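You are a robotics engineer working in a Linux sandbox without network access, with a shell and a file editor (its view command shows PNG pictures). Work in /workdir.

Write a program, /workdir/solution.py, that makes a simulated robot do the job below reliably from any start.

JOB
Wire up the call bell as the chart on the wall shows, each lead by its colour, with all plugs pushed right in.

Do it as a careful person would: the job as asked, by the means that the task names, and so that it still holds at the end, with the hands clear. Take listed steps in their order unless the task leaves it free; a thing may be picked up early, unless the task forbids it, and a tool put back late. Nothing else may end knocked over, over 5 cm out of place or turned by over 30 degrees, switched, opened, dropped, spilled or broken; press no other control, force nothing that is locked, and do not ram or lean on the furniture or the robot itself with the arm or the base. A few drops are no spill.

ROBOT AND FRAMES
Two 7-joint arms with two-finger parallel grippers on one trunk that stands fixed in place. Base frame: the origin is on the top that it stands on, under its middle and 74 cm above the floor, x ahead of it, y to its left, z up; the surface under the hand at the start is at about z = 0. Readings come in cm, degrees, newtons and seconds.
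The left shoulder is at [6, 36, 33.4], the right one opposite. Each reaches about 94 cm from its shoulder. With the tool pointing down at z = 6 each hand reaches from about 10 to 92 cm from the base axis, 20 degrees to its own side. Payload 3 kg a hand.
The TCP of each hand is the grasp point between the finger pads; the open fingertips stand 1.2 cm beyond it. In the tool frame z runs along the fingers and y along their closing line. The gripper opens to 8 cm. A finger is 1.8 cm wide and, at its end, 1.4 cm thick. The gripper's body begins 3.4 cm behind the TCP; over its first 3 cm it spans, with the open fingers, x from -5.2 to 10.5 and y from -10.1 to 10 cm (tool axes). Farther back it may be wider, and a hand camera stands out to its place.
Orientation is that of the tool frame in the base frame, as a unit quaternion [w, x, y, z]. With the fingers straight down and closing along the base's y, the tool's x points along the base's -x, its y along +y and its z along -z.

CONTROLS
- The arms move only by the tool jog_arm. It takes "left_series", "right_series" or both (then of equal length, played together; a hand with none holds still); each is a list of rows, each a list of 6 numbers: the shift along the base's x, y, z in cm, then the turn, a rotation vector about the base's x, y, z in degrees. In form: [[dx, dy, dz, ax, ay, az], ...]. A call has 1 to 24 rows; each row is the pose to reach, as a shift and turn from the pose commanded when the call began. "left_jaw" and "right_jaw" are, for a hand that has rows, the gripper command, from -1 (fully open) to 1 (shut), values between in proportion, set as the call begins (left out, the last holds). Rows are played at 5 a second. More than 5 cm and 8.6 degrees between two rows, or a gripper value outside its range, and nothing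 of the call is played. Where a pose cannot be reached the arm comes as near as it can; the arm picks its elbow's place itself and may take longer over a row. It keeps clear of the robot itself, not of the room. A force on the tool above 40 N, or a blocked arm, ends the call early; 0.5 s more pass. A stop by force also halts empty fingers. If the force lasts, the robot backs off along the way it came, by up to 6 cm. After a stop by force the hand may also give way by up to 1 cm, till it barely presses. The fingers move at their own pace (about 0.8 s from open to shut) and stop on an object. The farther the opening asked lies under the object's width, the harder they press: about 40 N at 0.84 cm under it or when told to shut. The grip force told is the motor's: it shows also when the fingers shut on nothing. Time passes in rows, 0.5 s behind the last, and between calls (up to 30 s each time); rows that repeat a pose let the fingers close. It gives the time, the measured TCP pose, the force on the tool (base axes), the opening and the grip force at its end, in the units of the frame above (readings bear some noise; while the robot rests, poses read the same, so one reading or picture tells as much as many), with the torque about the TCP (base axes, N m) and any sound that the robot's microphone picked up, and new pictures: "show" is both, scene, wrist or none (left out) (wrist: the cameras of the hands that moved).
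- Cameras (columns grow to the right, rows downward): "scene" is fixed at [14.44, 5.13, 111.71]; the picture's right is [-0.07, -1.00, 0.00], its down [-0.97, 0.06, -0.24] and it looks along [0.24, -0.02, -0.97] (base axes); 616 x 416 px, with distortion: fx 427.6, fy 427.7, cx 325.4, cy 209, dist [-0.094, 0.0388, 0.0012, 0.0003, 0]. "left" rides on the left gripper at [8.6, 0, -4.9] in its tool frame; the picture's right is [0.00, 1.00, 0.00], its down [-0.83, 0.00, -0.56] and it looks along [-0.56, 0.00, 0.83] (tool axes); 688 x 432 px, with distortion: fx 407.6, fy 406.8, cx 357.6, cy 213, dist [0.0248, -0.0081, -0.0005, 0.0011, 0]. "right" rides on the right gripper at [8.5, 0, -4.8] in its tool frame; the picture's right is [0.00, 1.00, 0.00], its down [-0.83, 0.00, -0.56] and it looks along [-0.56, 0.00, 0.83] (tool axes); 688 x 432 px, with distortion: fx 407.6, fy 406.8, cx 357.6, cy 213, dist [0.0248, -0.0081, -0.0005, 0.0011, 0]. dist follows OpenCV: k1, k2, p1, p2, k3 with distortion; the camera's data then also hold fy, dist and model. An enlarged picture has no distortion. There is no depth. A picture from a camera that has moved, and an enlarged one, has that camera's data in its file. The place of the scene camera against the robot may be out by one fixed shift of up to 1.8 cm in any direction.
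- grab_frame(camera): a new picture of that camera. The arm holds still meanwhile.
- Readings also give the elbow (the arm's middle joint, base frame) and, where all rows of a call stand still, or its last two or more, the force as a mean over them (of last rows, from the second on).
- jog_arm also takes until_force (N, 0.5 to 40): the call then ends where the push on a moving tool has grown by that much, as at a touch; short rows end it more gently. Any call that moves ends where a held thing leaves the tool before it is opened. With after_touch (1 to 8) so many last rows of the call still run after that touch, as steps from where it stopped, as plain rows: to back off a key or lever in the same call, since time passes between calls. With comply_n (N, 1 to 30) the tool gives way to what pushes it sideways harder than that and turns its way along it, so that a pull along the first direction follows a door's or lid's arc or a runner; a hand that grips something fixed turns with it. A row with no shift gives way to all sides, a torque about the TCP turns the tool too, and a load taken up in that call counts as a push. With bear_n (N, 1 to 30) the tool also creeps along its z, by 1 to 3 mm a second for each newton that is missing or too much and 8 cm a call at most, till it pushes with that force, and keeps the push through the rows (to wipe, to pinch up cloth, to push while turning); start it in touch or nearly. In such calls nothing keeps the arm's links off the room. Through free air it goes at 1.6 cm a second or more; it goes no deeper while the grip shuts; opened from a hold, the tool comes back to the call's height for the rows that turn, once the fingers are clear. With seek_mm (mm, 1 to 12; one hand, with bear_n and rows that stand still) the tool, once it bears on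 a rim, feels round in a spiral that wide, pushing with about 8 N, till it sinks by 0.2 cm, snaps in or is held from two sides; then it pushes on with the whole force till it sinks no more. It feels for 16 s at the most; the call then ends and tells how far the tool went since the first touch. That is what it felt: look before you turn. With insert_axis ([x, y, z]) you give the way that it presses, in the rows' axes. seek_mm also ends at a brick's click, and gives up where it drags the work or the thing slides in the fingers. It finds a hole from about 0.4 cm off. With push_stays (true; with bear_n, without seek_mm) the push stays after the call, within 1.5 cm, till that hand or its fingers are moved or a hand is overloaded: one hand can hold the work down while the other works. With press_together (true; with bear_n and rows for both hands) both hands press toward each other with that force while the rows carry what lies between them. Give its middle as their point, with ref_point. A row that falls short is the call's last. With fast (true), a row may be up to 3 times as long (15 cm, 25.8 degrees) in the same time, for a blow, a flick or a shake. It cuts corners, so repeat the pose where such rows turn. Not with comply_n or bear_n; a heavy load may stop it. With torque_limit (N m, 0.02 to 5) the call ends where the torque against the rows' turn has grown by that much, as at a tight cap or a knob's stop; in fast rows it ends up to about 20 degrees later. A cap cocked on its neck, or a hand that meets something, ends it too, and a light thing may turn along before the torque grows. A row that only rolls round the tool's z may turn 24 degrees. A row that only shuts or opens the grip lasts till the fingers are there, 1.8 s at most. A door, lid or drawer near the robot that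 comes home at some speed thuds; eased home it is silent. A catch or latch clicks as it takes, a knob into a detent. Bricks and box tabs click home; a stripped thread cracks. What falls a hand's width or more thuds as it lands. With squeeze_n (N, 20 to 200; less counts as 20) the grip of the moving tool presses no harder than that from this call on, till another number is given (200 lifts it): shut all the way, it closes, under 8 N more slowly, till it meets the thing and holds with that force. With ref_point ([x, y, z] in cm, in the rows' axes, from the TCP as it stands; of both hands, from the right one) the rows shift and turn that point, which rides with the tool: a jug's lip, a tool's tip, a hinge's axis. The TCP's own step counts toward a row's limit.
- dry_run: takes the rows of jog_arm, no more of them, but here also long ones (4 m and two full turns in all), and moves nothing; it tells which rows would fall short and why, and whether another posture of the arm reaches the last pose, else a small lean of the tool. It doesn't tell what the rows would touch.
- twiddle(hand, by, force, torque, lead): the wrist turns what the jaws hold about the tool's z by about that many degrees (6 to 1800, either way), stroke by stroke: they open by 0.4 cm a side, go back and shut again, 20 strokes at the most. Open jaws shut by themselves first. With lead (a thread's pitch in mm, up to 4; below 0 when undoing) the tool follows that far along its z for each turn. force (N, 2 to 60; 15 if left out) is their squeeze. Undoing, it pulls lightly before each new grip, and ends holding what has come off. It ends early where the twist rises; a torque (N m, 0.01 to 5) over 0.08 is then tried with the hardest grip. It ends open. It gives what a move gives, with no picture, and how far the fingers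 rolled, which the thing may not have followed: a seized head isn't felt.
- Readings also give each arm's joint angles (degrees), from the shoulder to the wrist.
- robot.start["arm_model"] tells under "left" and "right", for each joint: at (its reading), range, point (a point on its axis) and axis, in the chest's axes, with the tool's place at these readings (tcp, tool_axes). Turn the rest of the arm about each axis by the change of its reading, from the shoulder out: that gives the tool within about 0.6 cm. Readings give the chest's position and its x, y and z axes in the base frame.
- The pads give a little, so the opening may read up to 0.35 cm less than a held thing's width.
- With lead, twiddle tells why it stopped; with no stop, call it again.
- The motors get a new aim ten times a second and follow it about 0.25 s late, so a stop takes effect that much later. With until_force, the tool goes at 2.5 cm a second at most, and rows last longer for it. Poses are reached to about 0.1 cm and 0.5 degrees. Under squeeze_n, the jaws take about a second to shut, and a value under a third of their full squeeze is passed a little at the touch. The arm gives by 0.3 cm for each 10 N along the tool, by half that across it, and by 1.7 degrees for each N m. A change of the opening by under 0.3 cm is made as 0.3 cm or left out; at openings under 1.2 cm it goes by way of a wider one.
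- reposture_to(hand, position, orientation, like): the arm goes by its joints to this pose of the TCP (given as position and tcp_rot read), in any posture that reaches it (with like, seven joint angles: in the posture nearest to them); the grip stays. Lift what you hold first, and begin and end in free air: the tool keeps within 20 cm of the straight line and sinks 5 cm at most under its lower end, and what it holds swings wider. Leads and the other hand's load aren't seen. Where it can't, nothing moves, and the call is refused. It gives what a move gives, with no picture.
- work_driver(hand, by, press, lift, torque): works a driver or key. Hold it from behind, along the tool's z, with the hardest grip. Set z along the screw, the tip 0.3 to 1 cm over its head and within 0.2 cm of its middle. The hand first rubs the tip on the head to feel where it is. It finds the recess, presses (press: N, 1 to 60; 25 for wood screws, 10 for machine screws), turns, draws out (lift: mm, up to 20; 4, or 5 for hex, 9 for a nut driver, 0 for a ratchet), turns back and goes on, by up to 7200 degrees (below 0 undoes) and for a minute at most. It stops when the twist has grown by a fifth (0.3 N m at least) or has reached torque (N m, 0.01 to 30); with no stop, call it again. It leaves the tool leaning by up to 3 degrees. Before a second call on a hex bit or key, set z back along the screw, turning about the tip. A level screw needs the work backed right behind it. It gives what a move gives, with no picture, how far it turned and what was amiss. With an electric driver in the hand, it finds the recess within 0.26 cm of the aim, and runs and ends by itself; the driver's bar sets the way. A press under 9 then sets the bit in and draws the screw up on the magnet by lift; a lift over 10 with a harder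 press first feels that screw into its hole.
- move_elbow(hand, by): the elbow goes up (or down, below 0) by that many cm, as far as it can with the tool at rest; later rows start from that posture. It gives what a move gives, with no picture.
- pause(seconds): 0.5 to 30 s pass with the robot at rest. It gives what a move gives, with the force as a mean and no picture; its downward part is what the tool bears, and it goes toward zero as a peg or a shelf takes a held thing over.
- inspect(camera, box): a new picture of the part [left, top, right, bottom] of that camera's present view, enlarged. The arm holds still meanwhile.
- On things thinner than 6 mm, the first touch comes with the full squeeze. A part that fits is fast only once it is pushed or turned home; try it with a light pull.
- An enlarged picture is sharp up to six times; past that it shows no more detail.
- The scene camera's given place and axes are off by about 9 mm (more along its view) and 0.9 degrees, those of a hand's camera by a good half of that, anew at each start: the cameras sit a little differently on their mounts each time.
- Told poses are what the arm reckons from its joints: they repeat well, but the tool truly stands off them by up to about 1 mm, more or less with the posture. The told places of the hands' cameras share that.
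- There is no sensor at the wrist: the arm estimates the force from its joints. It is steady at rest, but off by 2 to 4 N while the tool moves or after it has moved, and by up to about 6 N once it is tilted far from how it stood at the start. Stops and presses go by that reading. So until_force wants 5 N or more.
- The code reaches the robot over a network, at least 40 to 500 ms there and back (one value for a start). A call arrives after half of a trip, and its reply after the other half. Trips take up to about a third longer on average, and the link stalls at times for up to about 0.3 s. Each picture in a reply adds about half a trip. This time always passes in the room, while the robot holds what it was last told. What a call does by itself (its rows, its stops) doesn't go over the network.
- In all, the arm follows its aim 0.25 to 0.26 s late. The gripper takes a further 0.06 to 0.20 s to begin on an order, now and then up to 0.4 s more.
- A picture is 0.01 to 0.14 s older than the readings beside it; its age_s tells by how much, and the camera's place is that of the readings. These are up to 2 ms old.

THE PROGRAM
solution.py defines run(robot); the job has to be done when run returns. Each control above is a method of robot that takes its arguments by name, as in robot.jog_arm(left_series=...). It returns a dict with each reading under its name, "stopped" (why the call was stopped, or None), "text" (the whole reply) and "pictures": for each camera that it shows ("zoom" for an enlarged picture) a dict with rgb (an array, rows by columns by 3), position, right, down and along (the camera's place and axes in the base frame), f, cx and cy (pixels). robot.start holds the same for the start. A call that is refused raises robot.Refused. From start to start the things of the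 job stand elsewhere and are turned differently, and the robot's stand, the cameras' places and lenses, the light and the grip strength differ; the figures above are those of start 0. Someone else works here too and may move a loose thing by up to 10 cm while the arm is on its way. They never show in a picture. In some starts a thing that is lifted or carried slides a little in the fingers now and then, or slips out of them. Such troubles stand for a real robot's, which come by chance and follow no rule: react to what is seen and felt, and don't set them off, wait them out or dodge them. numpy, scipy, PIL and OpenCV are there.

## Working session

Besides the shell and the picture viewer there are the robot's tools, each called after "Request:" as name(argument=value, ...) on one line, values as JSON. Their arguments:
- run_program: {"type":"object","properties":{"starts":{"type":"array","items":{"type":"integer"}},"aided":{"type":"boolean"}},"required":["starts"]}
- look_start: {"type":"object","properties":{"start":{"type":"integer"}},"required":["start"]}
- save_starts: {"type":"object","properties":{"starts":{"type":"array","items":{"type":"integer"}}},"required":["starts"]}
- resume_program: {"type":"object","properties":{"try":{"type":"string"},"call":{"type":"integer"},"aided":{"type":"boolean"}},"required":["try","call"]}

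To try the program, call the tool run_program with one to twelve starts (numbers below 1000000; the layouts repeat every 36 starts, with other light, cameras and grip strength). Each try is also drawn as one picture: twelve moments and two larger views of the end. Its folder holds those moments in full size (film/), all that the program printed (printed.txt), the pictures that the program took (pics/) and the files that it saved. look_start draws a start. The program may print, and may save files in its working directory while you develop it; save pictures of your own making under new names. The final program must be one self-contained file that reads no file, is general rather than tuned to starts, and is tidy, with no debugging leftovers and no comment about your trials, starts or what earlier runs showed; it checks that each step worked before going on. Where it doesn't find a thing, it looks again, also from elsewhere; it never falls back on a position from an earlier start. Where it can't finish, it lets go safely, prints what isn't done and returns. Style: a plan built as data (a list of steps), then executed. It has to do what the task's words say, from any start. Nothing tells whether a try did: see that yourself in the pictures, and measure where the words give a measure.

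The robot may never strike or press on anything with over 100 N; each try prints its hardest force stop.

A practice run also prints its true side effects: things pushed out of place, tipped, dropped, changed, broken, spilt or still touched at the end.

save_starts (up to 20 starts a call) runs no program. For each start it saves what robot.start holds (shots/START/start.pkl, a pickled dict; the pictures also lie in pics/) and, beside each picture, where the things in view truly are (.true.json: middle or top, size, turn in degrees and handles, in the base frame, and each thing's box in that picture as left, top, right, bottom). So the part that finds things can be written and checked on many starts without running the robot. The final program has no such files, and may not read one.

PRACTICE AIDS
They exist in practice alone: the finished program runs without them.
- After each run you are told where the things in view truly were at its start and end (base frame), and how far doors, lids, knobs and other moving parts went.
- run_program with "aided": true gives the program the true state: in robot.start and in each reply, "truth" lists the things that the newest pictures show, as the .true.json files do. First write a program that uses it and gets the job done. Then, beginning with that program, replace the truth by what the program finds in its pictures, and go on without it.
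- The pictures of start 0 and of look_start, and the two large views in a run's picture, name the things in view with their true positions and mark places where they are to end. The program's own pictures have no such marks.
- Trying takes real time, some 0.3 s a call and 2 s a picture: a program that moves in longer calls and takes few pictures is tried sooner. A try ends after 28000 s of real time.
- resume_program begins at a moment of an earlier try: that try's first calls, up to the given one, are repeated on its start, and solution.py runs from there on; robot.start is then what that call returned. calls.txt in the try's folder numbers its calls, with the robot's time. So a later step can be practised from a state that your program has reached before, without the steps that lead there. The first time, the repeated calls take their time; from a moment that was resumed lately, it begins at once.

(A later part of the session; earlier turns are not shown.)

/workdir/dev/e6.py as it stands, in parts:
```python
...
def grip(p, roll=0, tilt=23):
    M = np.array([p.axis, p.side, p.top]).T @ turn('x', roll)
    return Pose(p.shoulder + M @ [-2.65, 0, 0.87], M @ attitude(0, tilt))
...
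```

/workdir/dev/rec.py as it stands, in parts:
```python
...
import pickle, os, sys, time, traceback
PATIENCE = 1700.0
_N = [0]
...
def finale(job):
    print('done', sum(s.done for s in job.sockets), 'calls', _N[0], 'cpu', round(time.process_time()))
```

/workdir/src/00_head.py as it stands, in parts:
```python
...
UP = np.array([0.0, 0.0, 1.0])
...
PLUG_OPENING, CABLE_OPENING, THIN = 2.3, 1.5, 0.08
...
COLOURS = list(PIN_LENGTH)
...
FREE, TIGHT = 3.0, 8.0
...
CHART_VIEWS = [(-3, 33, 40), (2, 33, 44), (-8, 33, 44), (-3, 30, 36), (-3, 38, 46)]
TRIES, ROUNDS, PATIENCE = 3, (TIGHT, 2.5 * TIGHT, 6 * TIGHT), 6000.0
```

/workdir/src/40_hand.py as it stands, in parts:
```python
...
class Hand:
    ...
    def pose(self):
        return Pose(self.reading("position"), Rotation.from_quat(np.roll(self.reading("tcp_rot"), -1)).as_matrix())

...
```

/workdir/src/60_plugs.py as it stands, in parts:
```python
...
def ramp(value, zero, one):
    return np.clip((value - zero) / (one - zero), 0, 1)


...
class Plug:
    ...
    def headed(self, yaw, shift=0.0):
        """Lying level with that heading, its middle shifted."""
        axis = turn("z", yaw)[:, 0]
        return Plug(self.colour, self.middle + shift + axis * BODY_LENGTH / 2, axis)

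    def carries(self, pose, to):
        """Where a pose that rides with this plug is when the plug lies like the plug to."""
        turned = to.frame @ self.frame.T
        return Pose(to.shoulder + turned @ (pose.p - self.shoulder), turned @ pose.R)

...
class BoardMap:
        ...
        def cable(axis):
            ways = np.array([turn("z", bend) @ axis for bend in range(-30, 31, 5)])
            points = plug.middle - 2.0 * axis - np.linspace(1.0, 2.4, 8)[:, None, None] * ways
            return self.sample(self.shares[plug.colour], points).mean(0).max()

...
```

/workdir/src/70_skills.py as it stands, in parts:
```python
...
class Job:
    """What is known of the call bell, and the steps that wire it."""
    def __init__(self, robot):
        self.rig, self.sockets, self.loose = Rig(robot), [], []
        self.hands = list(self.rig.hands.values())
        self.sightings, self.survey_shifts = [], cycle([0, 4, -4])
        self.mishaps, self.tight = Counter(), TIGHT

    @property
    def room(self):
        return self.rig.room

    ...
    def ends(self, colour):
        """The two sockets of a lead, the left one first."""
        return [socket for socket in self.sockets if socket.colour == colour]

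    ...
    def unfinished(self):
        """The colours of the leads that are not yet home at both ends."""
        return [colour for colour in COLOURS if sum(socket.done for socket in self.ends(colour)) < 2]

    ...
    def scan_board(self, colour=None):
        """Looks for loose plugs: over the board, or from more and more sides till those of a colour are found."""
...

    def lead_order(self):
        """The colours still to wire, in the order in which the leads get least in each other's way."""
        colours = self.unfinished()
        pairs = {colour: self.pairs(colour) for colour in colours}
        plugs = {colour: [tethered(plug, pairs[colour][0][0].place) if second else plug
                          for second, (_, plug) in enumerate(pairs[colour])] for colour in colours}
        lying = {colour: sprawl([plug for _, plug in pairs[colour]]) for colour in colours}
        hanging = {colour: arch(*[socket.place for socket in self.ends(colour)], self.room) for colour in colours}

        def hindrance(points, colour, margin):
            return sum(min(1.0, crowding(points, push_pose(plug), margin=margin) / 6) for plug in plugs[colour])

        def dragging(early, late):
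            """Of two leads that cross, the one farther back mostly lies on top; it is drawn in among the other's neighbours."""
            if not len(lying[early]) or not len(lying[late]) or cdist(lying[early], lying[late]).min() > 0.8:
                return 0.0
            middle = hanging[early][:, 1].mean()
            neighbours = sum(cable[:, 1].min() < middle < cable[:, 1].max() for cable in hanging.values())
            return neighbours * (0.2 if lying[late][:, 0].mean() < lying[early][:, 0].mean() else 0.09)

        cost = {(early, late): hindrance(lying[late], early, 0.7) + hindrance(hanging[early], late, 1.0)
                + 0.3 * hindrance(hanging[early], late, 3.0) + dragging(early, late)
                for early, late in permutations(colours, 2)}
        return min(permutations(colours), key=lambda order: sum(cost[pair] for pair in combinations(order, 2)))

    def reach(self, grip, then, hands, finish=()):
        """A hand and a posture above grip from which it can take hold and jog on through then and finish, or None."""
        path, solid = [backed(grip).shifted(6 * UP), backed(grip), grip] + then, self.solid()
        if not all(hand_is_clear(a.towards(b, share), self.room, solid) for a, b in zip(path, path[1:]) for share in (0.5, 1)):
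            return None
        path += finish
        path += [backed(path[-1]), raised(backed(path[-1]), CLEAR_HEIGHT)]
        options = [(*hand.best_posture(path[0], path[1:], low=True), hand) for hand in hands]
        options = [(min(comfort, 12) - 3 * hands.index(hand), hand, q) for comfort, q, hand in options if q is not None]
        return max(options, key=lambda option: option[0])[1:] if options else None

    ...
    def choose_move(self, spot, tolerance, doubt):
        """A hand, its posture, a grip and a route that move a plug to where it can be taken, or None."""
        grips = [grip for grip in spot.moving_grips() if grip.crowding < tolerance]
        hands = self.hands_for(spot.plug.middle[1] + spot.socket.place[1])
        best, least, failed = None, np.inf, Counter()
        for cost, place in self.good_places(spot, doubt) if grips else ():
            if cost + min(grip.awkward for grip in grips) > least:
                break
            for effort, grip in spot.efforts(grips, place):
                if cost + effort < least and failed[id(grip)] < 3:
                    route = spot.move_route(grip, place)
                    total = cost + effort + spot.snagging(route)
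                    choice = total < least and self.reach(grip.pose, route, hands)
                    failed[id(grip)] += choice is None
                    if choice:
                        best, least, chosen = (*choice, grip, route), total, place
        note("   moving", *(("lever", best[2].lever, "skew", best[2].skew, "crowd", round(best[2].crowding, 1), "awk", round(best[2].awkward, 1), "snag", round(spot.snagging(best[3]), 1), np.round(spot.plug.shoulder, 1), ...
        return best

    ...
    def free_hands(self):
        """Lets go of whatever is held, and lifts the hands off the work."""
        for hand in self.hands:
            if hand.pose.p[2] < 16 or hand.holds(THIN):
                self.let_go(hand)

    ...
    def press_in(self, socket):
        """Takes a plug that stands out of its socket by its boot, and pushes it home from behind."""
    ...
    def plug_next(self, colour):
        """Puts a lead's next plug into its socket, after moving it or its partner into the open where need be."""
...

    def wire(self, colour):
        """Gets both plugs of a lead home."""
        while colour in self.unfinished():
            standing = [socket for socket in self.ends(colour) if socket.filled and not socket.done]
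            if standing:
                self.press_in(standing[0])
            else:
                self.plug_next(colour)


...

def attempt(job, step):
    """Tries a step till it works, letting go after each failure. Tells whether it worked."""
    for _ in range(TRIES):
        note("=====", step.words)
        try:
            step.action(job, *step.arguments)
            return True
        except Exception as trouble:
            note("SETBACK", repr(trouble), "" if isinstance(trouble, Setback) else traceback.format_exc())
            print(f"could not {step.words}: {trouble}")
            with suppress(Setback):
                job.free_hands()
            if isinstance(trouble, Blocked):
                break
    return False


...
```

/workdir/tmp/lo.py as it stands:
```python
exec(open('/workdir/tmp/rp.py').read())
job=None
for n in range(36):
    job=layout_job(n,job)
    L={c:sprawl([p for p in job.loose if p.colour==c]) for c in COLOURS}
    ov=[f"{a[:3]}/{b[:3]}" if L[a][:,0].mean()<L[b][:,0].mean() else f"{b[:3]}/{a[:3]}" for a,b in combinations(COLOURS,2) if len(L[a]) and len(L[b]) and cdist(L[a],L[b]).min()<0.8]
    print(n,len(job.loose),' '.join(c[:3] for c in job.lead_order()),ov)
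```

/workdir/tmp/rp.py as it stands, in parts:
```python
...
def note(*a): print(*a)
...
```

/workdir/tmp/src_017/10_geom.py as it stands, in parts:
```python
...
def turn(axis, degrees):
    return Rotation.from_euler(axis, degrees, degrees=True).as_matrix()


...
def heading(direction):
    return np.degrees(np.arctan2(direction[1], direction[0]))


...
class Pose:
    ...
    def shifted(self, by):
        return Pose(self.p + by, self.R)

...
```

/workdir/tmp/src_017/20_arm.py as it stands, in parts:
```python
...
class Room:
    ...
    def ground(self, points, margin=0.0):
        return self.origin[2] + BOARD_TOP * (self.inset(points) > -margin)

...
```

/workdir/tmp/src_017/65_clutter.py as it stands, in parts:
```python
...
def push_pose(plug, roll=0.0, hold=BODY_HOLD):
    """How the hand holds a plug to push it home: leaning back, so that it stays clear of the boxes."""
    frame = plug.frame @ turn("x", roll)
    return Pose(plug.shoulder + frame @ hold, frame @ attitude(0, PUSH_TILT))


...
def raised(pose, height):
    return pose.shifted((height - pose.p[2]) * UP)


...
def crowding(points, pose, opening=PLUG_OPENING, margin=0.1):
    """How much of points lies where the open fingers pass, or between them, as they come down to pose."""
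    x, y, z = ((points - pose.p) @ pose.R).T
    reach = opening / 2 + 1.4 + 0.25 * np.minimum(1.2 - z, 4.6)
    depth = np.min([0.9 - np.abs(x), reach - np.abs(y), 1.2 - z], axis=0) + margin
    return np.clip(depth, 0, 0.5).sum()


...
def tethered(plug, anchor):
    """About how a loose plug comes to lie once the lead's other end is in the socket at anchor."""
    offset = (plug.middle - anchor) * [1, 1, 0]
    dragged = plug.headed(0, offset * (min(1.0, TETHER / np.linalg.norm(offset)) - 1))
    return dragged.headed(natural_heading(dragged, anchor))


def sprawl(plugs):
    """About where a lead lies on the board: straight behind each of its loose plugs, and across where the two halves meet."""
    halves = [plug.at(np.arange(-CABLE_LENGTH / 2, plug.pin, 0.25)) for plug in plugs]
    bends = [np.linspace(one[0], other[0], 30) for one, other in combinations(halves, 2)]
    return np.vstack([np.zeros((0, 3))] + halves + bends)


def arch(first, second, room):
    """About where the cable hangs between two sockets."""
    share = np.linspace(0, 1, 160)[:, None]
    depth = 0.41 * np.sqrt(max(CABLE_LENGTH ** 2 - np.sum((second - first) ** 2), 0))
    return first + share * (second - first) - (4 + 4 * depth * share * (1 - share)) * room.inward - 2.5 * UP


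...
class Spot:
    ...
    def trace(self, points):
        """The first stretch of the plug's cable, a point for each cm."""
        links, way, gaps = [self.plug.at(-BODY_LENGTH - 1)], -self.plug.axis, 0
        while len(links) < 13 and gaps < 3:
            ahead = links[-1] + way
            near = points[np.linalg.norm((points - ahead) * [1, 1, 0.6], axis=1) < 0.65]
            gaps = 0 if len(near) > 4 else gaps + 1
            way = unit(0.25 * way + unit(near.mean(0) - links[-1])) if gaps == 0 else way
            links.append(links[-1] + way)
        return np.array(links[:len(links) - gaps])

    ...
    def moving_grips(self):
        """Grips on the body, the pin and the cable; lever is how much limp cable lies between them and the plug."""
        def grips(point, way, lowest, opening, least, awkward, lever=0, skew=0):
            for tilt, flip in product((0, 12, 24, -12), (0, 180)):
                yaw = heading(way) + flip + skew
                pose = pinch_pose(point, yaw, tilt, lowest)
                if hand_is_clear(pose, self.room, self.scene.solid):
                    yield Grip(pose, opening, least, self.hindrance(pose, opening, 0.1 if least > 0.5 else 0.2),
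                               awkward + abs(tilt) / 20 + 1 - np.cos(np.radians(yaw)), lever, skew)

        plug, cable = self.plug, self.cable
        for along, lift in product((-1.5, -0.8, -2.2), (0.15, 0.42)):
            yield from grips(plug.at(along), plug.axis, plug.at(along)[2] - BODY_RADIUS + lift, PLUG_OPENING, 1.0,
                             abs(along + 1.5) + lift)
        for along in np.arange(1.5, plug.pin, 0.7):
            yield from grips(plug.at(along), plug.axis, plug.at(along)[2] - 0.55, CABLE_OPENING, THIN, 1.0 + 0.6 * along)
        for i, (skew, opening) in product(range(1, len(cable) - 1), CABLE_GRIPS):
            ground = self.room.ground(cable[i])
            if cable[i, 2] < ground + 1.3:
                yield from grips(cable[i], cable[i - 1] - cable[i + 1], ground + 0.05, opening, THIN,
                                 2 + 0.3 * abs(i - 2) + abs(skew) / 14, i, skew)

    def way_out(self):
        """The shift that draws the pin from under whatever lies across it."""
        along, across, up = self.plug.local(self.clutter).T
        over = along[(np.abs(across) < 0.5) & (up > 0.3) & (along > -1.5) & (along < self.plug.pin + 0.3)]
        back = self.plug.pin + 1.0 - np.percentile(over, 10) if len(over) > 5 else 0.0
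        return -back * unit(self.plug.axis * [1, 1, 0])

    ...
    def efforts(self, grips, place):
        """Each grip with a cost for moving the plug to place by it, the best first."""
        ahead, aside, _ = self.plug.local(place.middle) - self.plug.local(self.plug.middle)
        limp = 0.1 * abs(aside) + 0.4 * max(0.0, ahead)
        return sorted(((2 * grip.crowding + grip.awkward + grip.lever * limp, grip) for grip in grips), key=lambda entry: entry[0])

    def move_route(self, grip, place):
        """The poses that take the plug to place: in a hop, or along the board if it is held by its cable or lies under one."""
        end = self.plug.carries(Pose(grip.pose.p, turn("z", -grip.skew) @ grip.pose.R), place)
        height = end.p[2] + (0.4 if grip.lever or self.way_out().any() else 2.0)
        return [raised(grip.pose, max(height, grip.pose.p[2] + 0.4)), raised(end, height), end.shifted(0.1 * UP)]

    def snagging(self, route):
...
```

View /workdir/tmp/m.png

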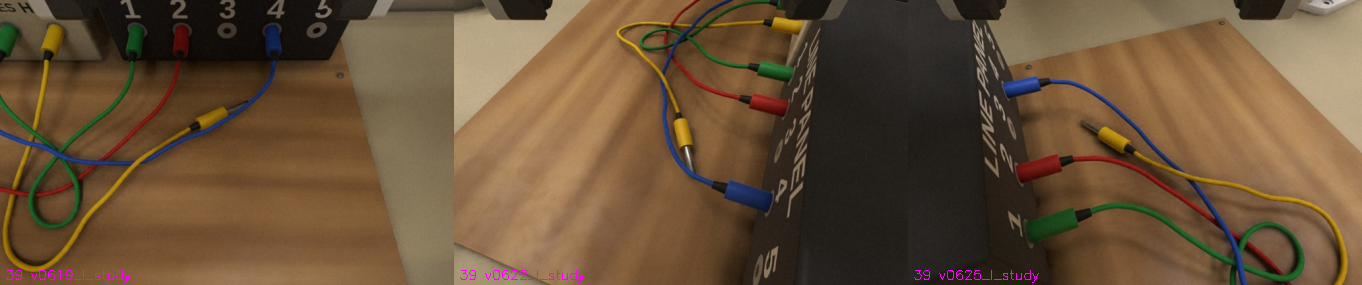

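```bash
cd /workdir && cat > tmp/mv.py <<'EOF'
import re,glob,sys,numpy as np
num=r'\[\s*([-\d.]+)\s+([-\d.]+)\s+([-\d.]+)\s*\]'
rows=[]
for r in sorted(glob.glob(sys.argv[1])):
    L=[l.replace('array','').replace(',',' ') for l in open(r+'/log.txt') if l.startswith(('   plug','   moving')) or 'SETBACK' in l]
    for i,l in enumerate(L):
        m=re.match(r'   moving lever (\d+) skew (\S+) .*?'+num+r' -> '+num+r' (\S+)',l)
        if m and i+1<len(L) and L[i+1].startswith('   plug'):
            a=np.array(m.groups()[2:4],float); b=np.array(m.groups()[5:7],float)
            prev=[p for p in L[:i] if p.startswith('   plug')][-1]
            h0=re.search(num+r' (\S+) to',prev); own=np.allclose(np.array(h0.groups()[:2],float),a)
            C=[np.array(x[:2],float) for x in re.findall(num,re.sub(r'out \[[^]]*\]','',L[i+1]))]
            c=min(C,key=lambda c:min(np.linalg.norm(c-b),np.linalg.norm(c-a)))
            rows.append((int(m[1]),r[-7:],a,b-a,c-a,h0[4] if own else '?',m[9],re.search(r'push (\S+)',L[i+1])[1] if own else '?'))
for lo,hi in ((0,0),(1,3),(4,7),(8,20)):
    R=[x for x in rows if lo<=x[0]<=hi]; e=[np.linalg.norm(x[4]-x[3]) for x in R]
    print('lever',lo,hi,len(R),'err median',np.median(e).round(1),'p90',np.percentile(e,90).round(1),'freed',sum(x[7]!='?' and float(x[7])<=8 for x in R),'of',sum(x[7]!='?' for x in R))
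for x in sorted(rows,key=lambda x:x[0]):
    if x[0]>=4: print(x[0],x[1],'want',x[3].round(1),'got',x[4].round(1),'head',x[5],'->',x[6],'push',x[7])
EOF
python3 tmp/mv.py 'runs/017*'
```

```text
lever 0 0 31 err median 0.1 p90 0.5 freed 18 of 22
lever 1 3 25 err median 0.7 p90 3.0 freed 17 of 17
lever 4 7 6 err median 2.7 p90 7.6 freed 4 of 4
lever 8 20 7 err median 2.6 p90 6.0 freed 2 of 6
4 start53 want [-6.  -1.6] got [-5.4 -1.3] head 1 -> -2 push 0.0
4 start57 want [-7.4 -3.4] got [-7.4 -3.2] head ? -> 1 push ?
4 start57 want [-2.8  2.7] got [-4.4 -3.8] head 45 -> 32 push 0.0
4 start64 want [-4.2 -6.8] got [-1.8 -2.8] head ? -> 1 push ?
5 start53 want [-5.9 -1.9] got [-0.1  4.4] head 19 -> 4 push 0.0
5 start61 want [-9.  -0.1] got [-8.5 -0.4] head 4 -> 1 push 0.0
8 start39 want [-2.9 -0.4] got [-2.9 -0.4] head 21 -> 8 push 6.5
8 start64 want [-6.   3.2] got [-6.   1.4] head -4 -> 4 push 8.2
8 start65 want [-1.5 -2.9] got [-1.6  1.3] head -15 -> -12 push 33.3
11 start38 want [-9.7 -0.3] got [-1.3  1.7] head 3 -> 60 push 0.0
11 start39 want [-0.2  2.4] got [-0.8  0.5] head -7 -> -30 push 65.9
11 start39 want [-2.7  7.7] got [-1.1  5.4] head -51 -> -38 push 34.4
11 start53 want [-7.4 -3.6] got [-9.  -5.6] head ? -> 6 push ?
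```

```bash
cd /workdir && python3 - <<'EOF'
def sub(f,a,b):
    s=open(f).read(); assert s.count(a)==1,(f,a,s.count(a)); open(f,'w').write(s.replace(a,b))
f='src/65_clutter.py'
sub(f,'''            ground = self.room.ground(cable[i])
            if cable[i, 2] < ground + 1.3:
                yield from grips(cable[i], cable[i - 1] - cable[i + 1], ground + 0.05, opening, THIN,
                                 2 + 0.3 * abs(i - 2) + abs(skew) / 14, i, skew)
''','''            ground = self.room.ground(cable[i])
            aloft = max(0.0, cable[i, 2] - ground - 1.1)
            yield from grips(cable[i], cable[i - 1] - cable[i + 1], ground + 0.05 + aloft, opening, THIN,
                             2 + 0.3 * abs(i - 2) + abs(skew) / 14 + min(2.0, 3 * aloft), i, skew)
''')
sub(f,'while len(links) < 13 and gaps < 3:','while len(links) < 15 and gaps < 3:')
sub(f,'limp = 0.1 * abs(aside) + 0.4 * max(0.0, ahead)','limp = 0.13 * abs(aside) + 0.4 * max(0.0, ahead)')
sub(f,'''        end = self.plug.carries(Pose(grip.pose.p, turn("z", -grip.skew) @ grip.pose.R), place)
        height = end.p[2] + (0.4 if grip.lever or self.way_out().any() else 2.0)
        return [raised(grip.pose, max(height, grip.pose.p[2] + 0.4)), raised(end, height), end.shifted(0.1 * UP)]
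''','''        now = heading(self.plug.axis)
        swung = place.headed(now + ramp(grip.lever, 8, 3) * (heading(place.axis) - now))
        end = self.plug.headed(now).carries(Pose(grip.pose.p, turn("z", -grip.skew) @ grip.pose.R), swung)
        if grip.lever:
            end = raised(end, grip.pose.p[2] + self.room.ground(end.p, 2.5) - self.room.ground(grip.pose.p))
        height = max(grip.pose.p[2], end.p[2]) + (0.4 if grip.lever or self.way_out().any() else 2.0)
        return [raised(grip.pose, height), raised(end, height), end.shifted(0.1 * UP)]
''')
f='src/70_skills.py'
s=open(f).read()
a=s.index('    def lead_order(self):'); b=s.index('    def reach(self')
s=s[:a]+'''    def lead_order(self):
        """The waiting leads, in the order in which they get least in each other's way."""
        pairs = {colour: self.pairs(colour) for colour in self.waiting}
        plugs = {colour: [tethered(plug, pairs[colour][0][0].place) if second else plug
                          for second, (_, plug) in enumerate(pairs[colour])] for colour in pairs}
        lying = {colour: sprawl([plug for _, plug in pairs[colour]]) for colour in pairs}
        hanging = {colour: arch(*[socket.place for socket in self.ends(colour)], self.room) for colour in pairs}

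        def hindrance(points, colour, margin):
            return sum(min(1.0, crowding(points, push_pose(plug), margin=margin) / 6) for plug in plugs[colour])

        def dragging(early, late):
            """Of two leads that cross, the one farther back mostly lies on top, and would be dragged along."""
            if not len(lying[early]) or not len(lying[late]) or cdist(lying[early], lying[late]).min() > 0.8:
                return 0.0
            return 4.0 * ramp(lying[early][:, 0].mean() - lying[late][:, 0].mean(), -1.0, 2.0)

        cost = {(early, late): hindrance(lying[late], early, 0.7) + hindrance(hanging[early], late, 1.0)
                + 0.3 * hindrance(hanging[early], late, 3.0) + dragging(early, late)
                for early, late in permutations(pairs, 2)}
        return min(permutations(pairs), key=lambda order: sum(cost[pair] for pair in combinations(order, 2)))

'''+s[b:]
s=s.replace('''        self.mishaps, self.tight = Counter(), TIGHT
''','''        self.waiting, self.lead, self.mishaps, self.tight = [], None, Counter(), TIGHT
''')
a=s.index('    def wire(self, colour):')
s=s[:a]+'''    def begin_round(self, tight):
        """Lines up the leads that are not yet home; tight is the most crowded grip that will be tried."""
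        self.waiting, self.tight = self.unfinished(), tight

    def choose_lead(self):
        """Looks how the waiting leads lie by now, and picks the one to wire next."""
        self.lead = None
        self.scan_board()
        self.lead = self.lead_order()[0]
        note("ORDER", self.lead_order())
        self.waiting.remove(self.lead)

    def wire(self):
        """Gets both plugs of the chosen lead home."""
        while self.lead in self.unfinished():
            standing = [socket for socket in self.ends(self.lead) if socket.filled and not socket.done]
            if standing:
                self.press_in(standing[0])
            else:
                self.plug_next(self.lead)


# ---------------------------------------------------------------- the plan

Step = namedtuple("Step", "words action arguments wanted", defaults=((), lambda job: True))


def build_plan():
    """Learn the sockets and the chart; wire the leads one by one, in more rounds if some are left over; withdraw."""
    plan = [Step("find the sockets", Job.survey), Step("read the chart", Job.read_chart, wanted=lambda job: job.sockets)]
    for tight in ROUNDS:
        plan.append(Step("line up the leads", Job.begin_round, (tight,), wanted=Job.knows_wiring))
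        plan += [Step("choose the next lead", Job.choose_lead, wanted=lambda job: job.waiting),
                 Step("wire the {job.lead} lead", Job.wire, wanted=lambda job: job.lead in job.unfinished())] * len(COLOURS)
        plan.append(Step("check all plugs", Job.check, wanted=lambda job: job.lead))
    return plan + [Step("let go", Job.free_hands), Step("take the hands clear", Job.park)]
'''+s[s.index('\n\ndef attempt'):]
open(f,'w').write(s)
EOF
sed -i 's/^    job=layout_job(n,job)$/    job=layout_job(n,job); job.waiting=list(COLOURS)/' tmp/lo.py; python3 tmp/lo.py
```

```text
0 10 bla red yel gre blu ['bla/gre']
1 10 bla red yel gre blu ['red/yel']
2 10 gre bla red blu yel ['gre/bla', 'gre/red']
3 10 bla gre blu yel red ['blu/yel']
4 10 red yel gre bla blu ['gre/bla', 'red/yel']
5 10 bla red gre blu yel ['bla/gre']
6 10 bla red gre blu yel ['bla/gre', 'red/yel', 'blu/yel']
7 10 bla red yel gre blu []
8 10 bla red yel gre blu []
9 9 red blu yel gre bla []
10 10 red blu yel gre bla []
11 10 bla yel red gre blu []
12 10 bla yel red gre blu ['bla/gre']
13 10 bla red gre blu yel []
14 10 bla red gre yel blu ['yel/blu']
15 10 bla yel red gre blu ['red/gre']
16 10 bla yel red gre blu []
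17 10 gre bla red yel blu ['gre/bla', 'gre/red']
18 10 bla gre red blu yel ['bla/gre', 'gre/red']
19 10 red gre bla yel blu ['gre/bla', 'yel/blu']
20 10 bla red gre blu yel ['yel/red']
21 10 bla red blu yel gre ['bla/gre', 'yel/red']
22 10 yel red gre bla blu ['yel/red']
23 10 bla gre red yel blu ['gre/red', 'yel/blu']
24 10 bla blu yel red gre ['bla/gre', 'blu/yel']
25 6 bla red gre blu yel ['bla/gre']
26 10 bla red yel gre blu ['bla/gre', 'yel/blu']
27 10 bla red yel gre blu ['red/yel']
28 10 bla gre red yel blu ['bla/gre', 'gre/red', 'yel/blu']
29 10 bla gre red blu yel ['bla/gre']
30 10 bla blu yel gre red ['bla/red', 'gre/red', 'blu/yel']
31 10 red yel gre bla blu []
32 10 bla red gre yel blu ['yel/blu']
33 10 red blu yel gre bla []
34 10 bla red yel gre blu []
35 10 bla red gre blu yel []
```

```bash
cd /workdir && python3 - <<'EOF'
f='src/70_skills.py'
s=open(f).read()
a=s.index('    def begin_round(self, tight):')
s=s[:a]+'''    def begin_round(self, tight):
        """Lines up the leads that are not yet home; tight is the most crowded grip that will be tried."""
        self.lined_up = [colour for colour in self.unfinished() if self.ends(colour)]
        self.waiting, self.tight = list(self.lined_up), tight

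    def choose_lead(self):
        """Looks how the waiting leads lie by now, and picks the one to wire next, if any is left."""
        self.lead = None
        if self.waiting:
            self.scan_board()
            self.lead = self.lead_order()[0]
            note("   ORDER", self.lead_order())
            self.waiting.remove(self.lead)

    def wire(self):
        """Gets both plugs of the chosen lead home."""
        while self.lead in self.unfinished():
            standing = [socket for socket in self.ends(self.lead) if socket.filled and not socket.done]
            if standing:
                self.press_in(standing[0])
            else:
                self.plug_next(self.lead)


# ---------------------------------------------------------------- the plan

Step = namedtuple("Step", "words action arguments wanted", defaults=((), lambda job: True))


def build_plan():
    """Learn the sockets and the chart; wire the leads one by one, in further rounds if some are left over; withdraw."""
    plan = [Step("find the sockets", Job.survey),
            Step("read the chart", Job.read_chart, wanted=lambda job: job.sockets)]
    for tight in ROUNDS:
        plan += [Step("line up the leads", Job.begin_round, (tight,))]
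        plan += [Step("choose the next lead", Job.choose_lead),
                 Step("wire the {job.lead} lead", Job.wire, wanted=lambda job: job.lead)] * len(COLOURS)
        plan += [Step("check all plugs", Job.check, wanted=lambda job: job.lined_up)]
    return plan + [Step("let go", Job.free_hands), Step("take the hands clear", Job.park)]


def attempt(job, step):
    """Tries a step till it works, letting go after each failure."""
    for _ in range(TRIES):
        note("=====", step.words.format(job=job)) if step.action not in (Job.choose_lead, Job.begin_round) else None
        try:
            return step.action(job, *step.arguments)
        except Exception as trouble:
            note("SETBACK", repr(trouble), "" if isinstance(trouble, Setback) else traceback.format_exc())
            print(f"could not {step.words.format(job=job)}: {trouble}")
            with suppress(Setback):
                job.free_hands()
            if isinstance(trouble, Blocked):
                break


def run(robot):
    job = Job(robot)
    for step in build_plan():
        if step.wanted(job):
            attempt(job, step)
    finale(job)
    for colour in job.unfinished():
        print(f"not done: the {colour} lead is not pushed home at both ends")
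'''
s=s.replace('self.waiting, self.lead, self.mishaps, self.tight = [], None, Counter(), TIGHT','self.lined_up, self.waiting, self.lead = [], [], None\n        self.mishaps, self.tight = Counter(), TIGHT')
s=s.replace('''        best, least, failed = None, np.inf, Counter()''','''        best, least, failed = None, np.inf, Counter()''')
open(f,'w').write(s)
f='src/00_head.py'; s=open(f).read()
s=s.replace('(TIGHT, 2.5 * TIGHT, 6 * TIGHT)','(TIGHT, 2 * TIGHT, 4 * TIGHT, 8 * TIGHT)'); open(f,'w').write(s)
EOF
sed -i 's/^PATIENCE = 1700.0/PATIENCE = 2400.0/' dev/rec.py; cat tmp/cm.py; python3 tmp/cm.py 017_start39:625 017_start39:245 017_start38:342 017_start38:390 017_start65:132 017_start65:428 017_start39:550
```

```text
exec(open('/workdir/tmp/rp.py').read())
for a in sys.argv[1:]:
    k=0
    if a.endswith('+'): a,k=a[:-1],1
    job,spots,views=replay(a); s=spots[k]; t=time.time()
    print(a,k,np.round(s.plug.shoulder,1),round(heading(s.plug.axis)),'push',round(s.push_grip().crowding,1),'cable',len(s.cable),'trouble',round(s.trouble(s.plug,.1),1))
    c=job.choose_move(s,FREE,1.5) or job.choose_move(s,TIGHT,0)
    print('     ',c and (c[0].side,np.round(c[2].pose.p,1),np.round(c[3][-1].p,1)),round(time.time()-t,1),'s')
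017_start39:625 0 [ 43.1 -16.3   1.3] -59 push 40.9 cable 15 trouble 43.1
   moving lever 9 skew 0 crowd 0.1 awk 6.3 snag 0.7 [ 43.1 -16.3   1.3] -> [ 34.8 -16.5   1.3] -92 trouble 0.0 cost 17.8
      ('left', array([34.7, -6.7,  2.5]), array([27.2, -6.7,  2.6])) 29.9 s
017_start39:245 0 [ 44.2 -13.8   1.3] -19 push 66.1 cable 15 trouble 66.1
   moving lever 10 skew 0 crowd 2.1 awk 6.0 snag 0.1 [ 44.2 -13.8   1.3] -> [44.2 -9.3  1.3] -20 trouble 0.0 cost 17.6
      ('left', array([31.5, -7.9,  2.1]), array([31.5, -3.4,  2.2])) 13.8 s
017_start38:342 0 [44.1 17.6  1.3] 3 push 12.8 cable 10 trouble 12.8
   moving lever 5 skew 28 crowd 2.1 awk 5.5 snag 0.2 [44.1 17.6  1.3] -> [39.3 17.   1.3] 40 trouble 0.0 cost 14.7
      ('right', array([35.8, 18.4,  2. ]), array([31.5, 14.2,  2.1])) 2.6 s
017_start38:390 0 [40.3 16.3  1.3] 26 push 26.6 cable 3 trouble 26.6
   moving lever 1 skew -52 crowd 2.9 awk 6.7 snag 0.9 [40.3 16.3  1.3] -> [41.7 20.9  1.3] 30 trouble 0.0 cost 18.3
      ('right', array([36., 14.,  2.]), array([37.6, 18.2,  2.1])) 2.6 s
017_start65:132 0 [36.7  3.9  1.3] -64 push 110.4 cable 15 trouble 112.4
   moving lever 12 skew 0 crowd 0.0 awk 5.6 snag 0.0 [36.7  3.9  1.3] -> [31.7 14.3  1.3] -84 trouble 0.0 cost 11.8
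      ('right', array([29. , 17.4,  1.9]), array([24.5, 27.9,  2. ])) 14.8 s
017_start65:428 0 [39.5  1.1  1.6] -69 push 59.0 cable 15 trouble 62.6
   moving lever 8 skew 0 crowd 0.0 awk 4.1 snag 0.0 [39.5  1.1  1.6] -> [32.8 11.5  1.3] -95 trouble 0.0 cost 12.6
      ('right', array([33.5, 11.4,  1.9]), array([27.4, 21.8,  2. ])) 16.9 s
017_start39:550 0 [ 39.8 -13.4   1.3] -33 push 33.1 cable 4 trouble 35.7
   moving NONE 0
   moving lever 1 skew 28 crowd 5.5 awk 5.5 snag 0.3 [ 39.8 -13.4   1.3] -> [ 38.4 -16.3   1.3] -26 trouble 0.0 cost 19.7
      ('left', array([ 35.3, -10.7,   2.1]), array([ 33.6, -14.1,   2.2])) 3.2 s
```

```bash
cd /workdir && cat mk.sh && ./mk.sh && wc -l solution.py src/*.py && python -c "import ast;ast.parse(open('solution.py').read())" && ls runs | tail -5
```

```text
#!/bin/bash
cd /workdir
if [ "$1" = final ]; then cat src/*.py | grep -vE '^\s*(note|keep|peek|finale)\(' > solution.py
else cat src/*.py dev/rec.py > solution.py; fi
python3 -c "import ast;ast.parse(open('solution.py').read())"; wc -l solution.py
1618 solution.py
  1618 solution.py
    52 src/00_head.py
    48 src/10_geom.py
   128 src/20_arm.py
    51 src/30_view.py
   213 src/40_hand.py
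    89 src/50_sockets.py
    70 src/55_chart.py
   182 src/60_plugs.py
   229 src/65_clutter.py
   506 src/70_skills.py
  3186 total
019_start5
019_start6
019_start7
019_start8
019_start9
```

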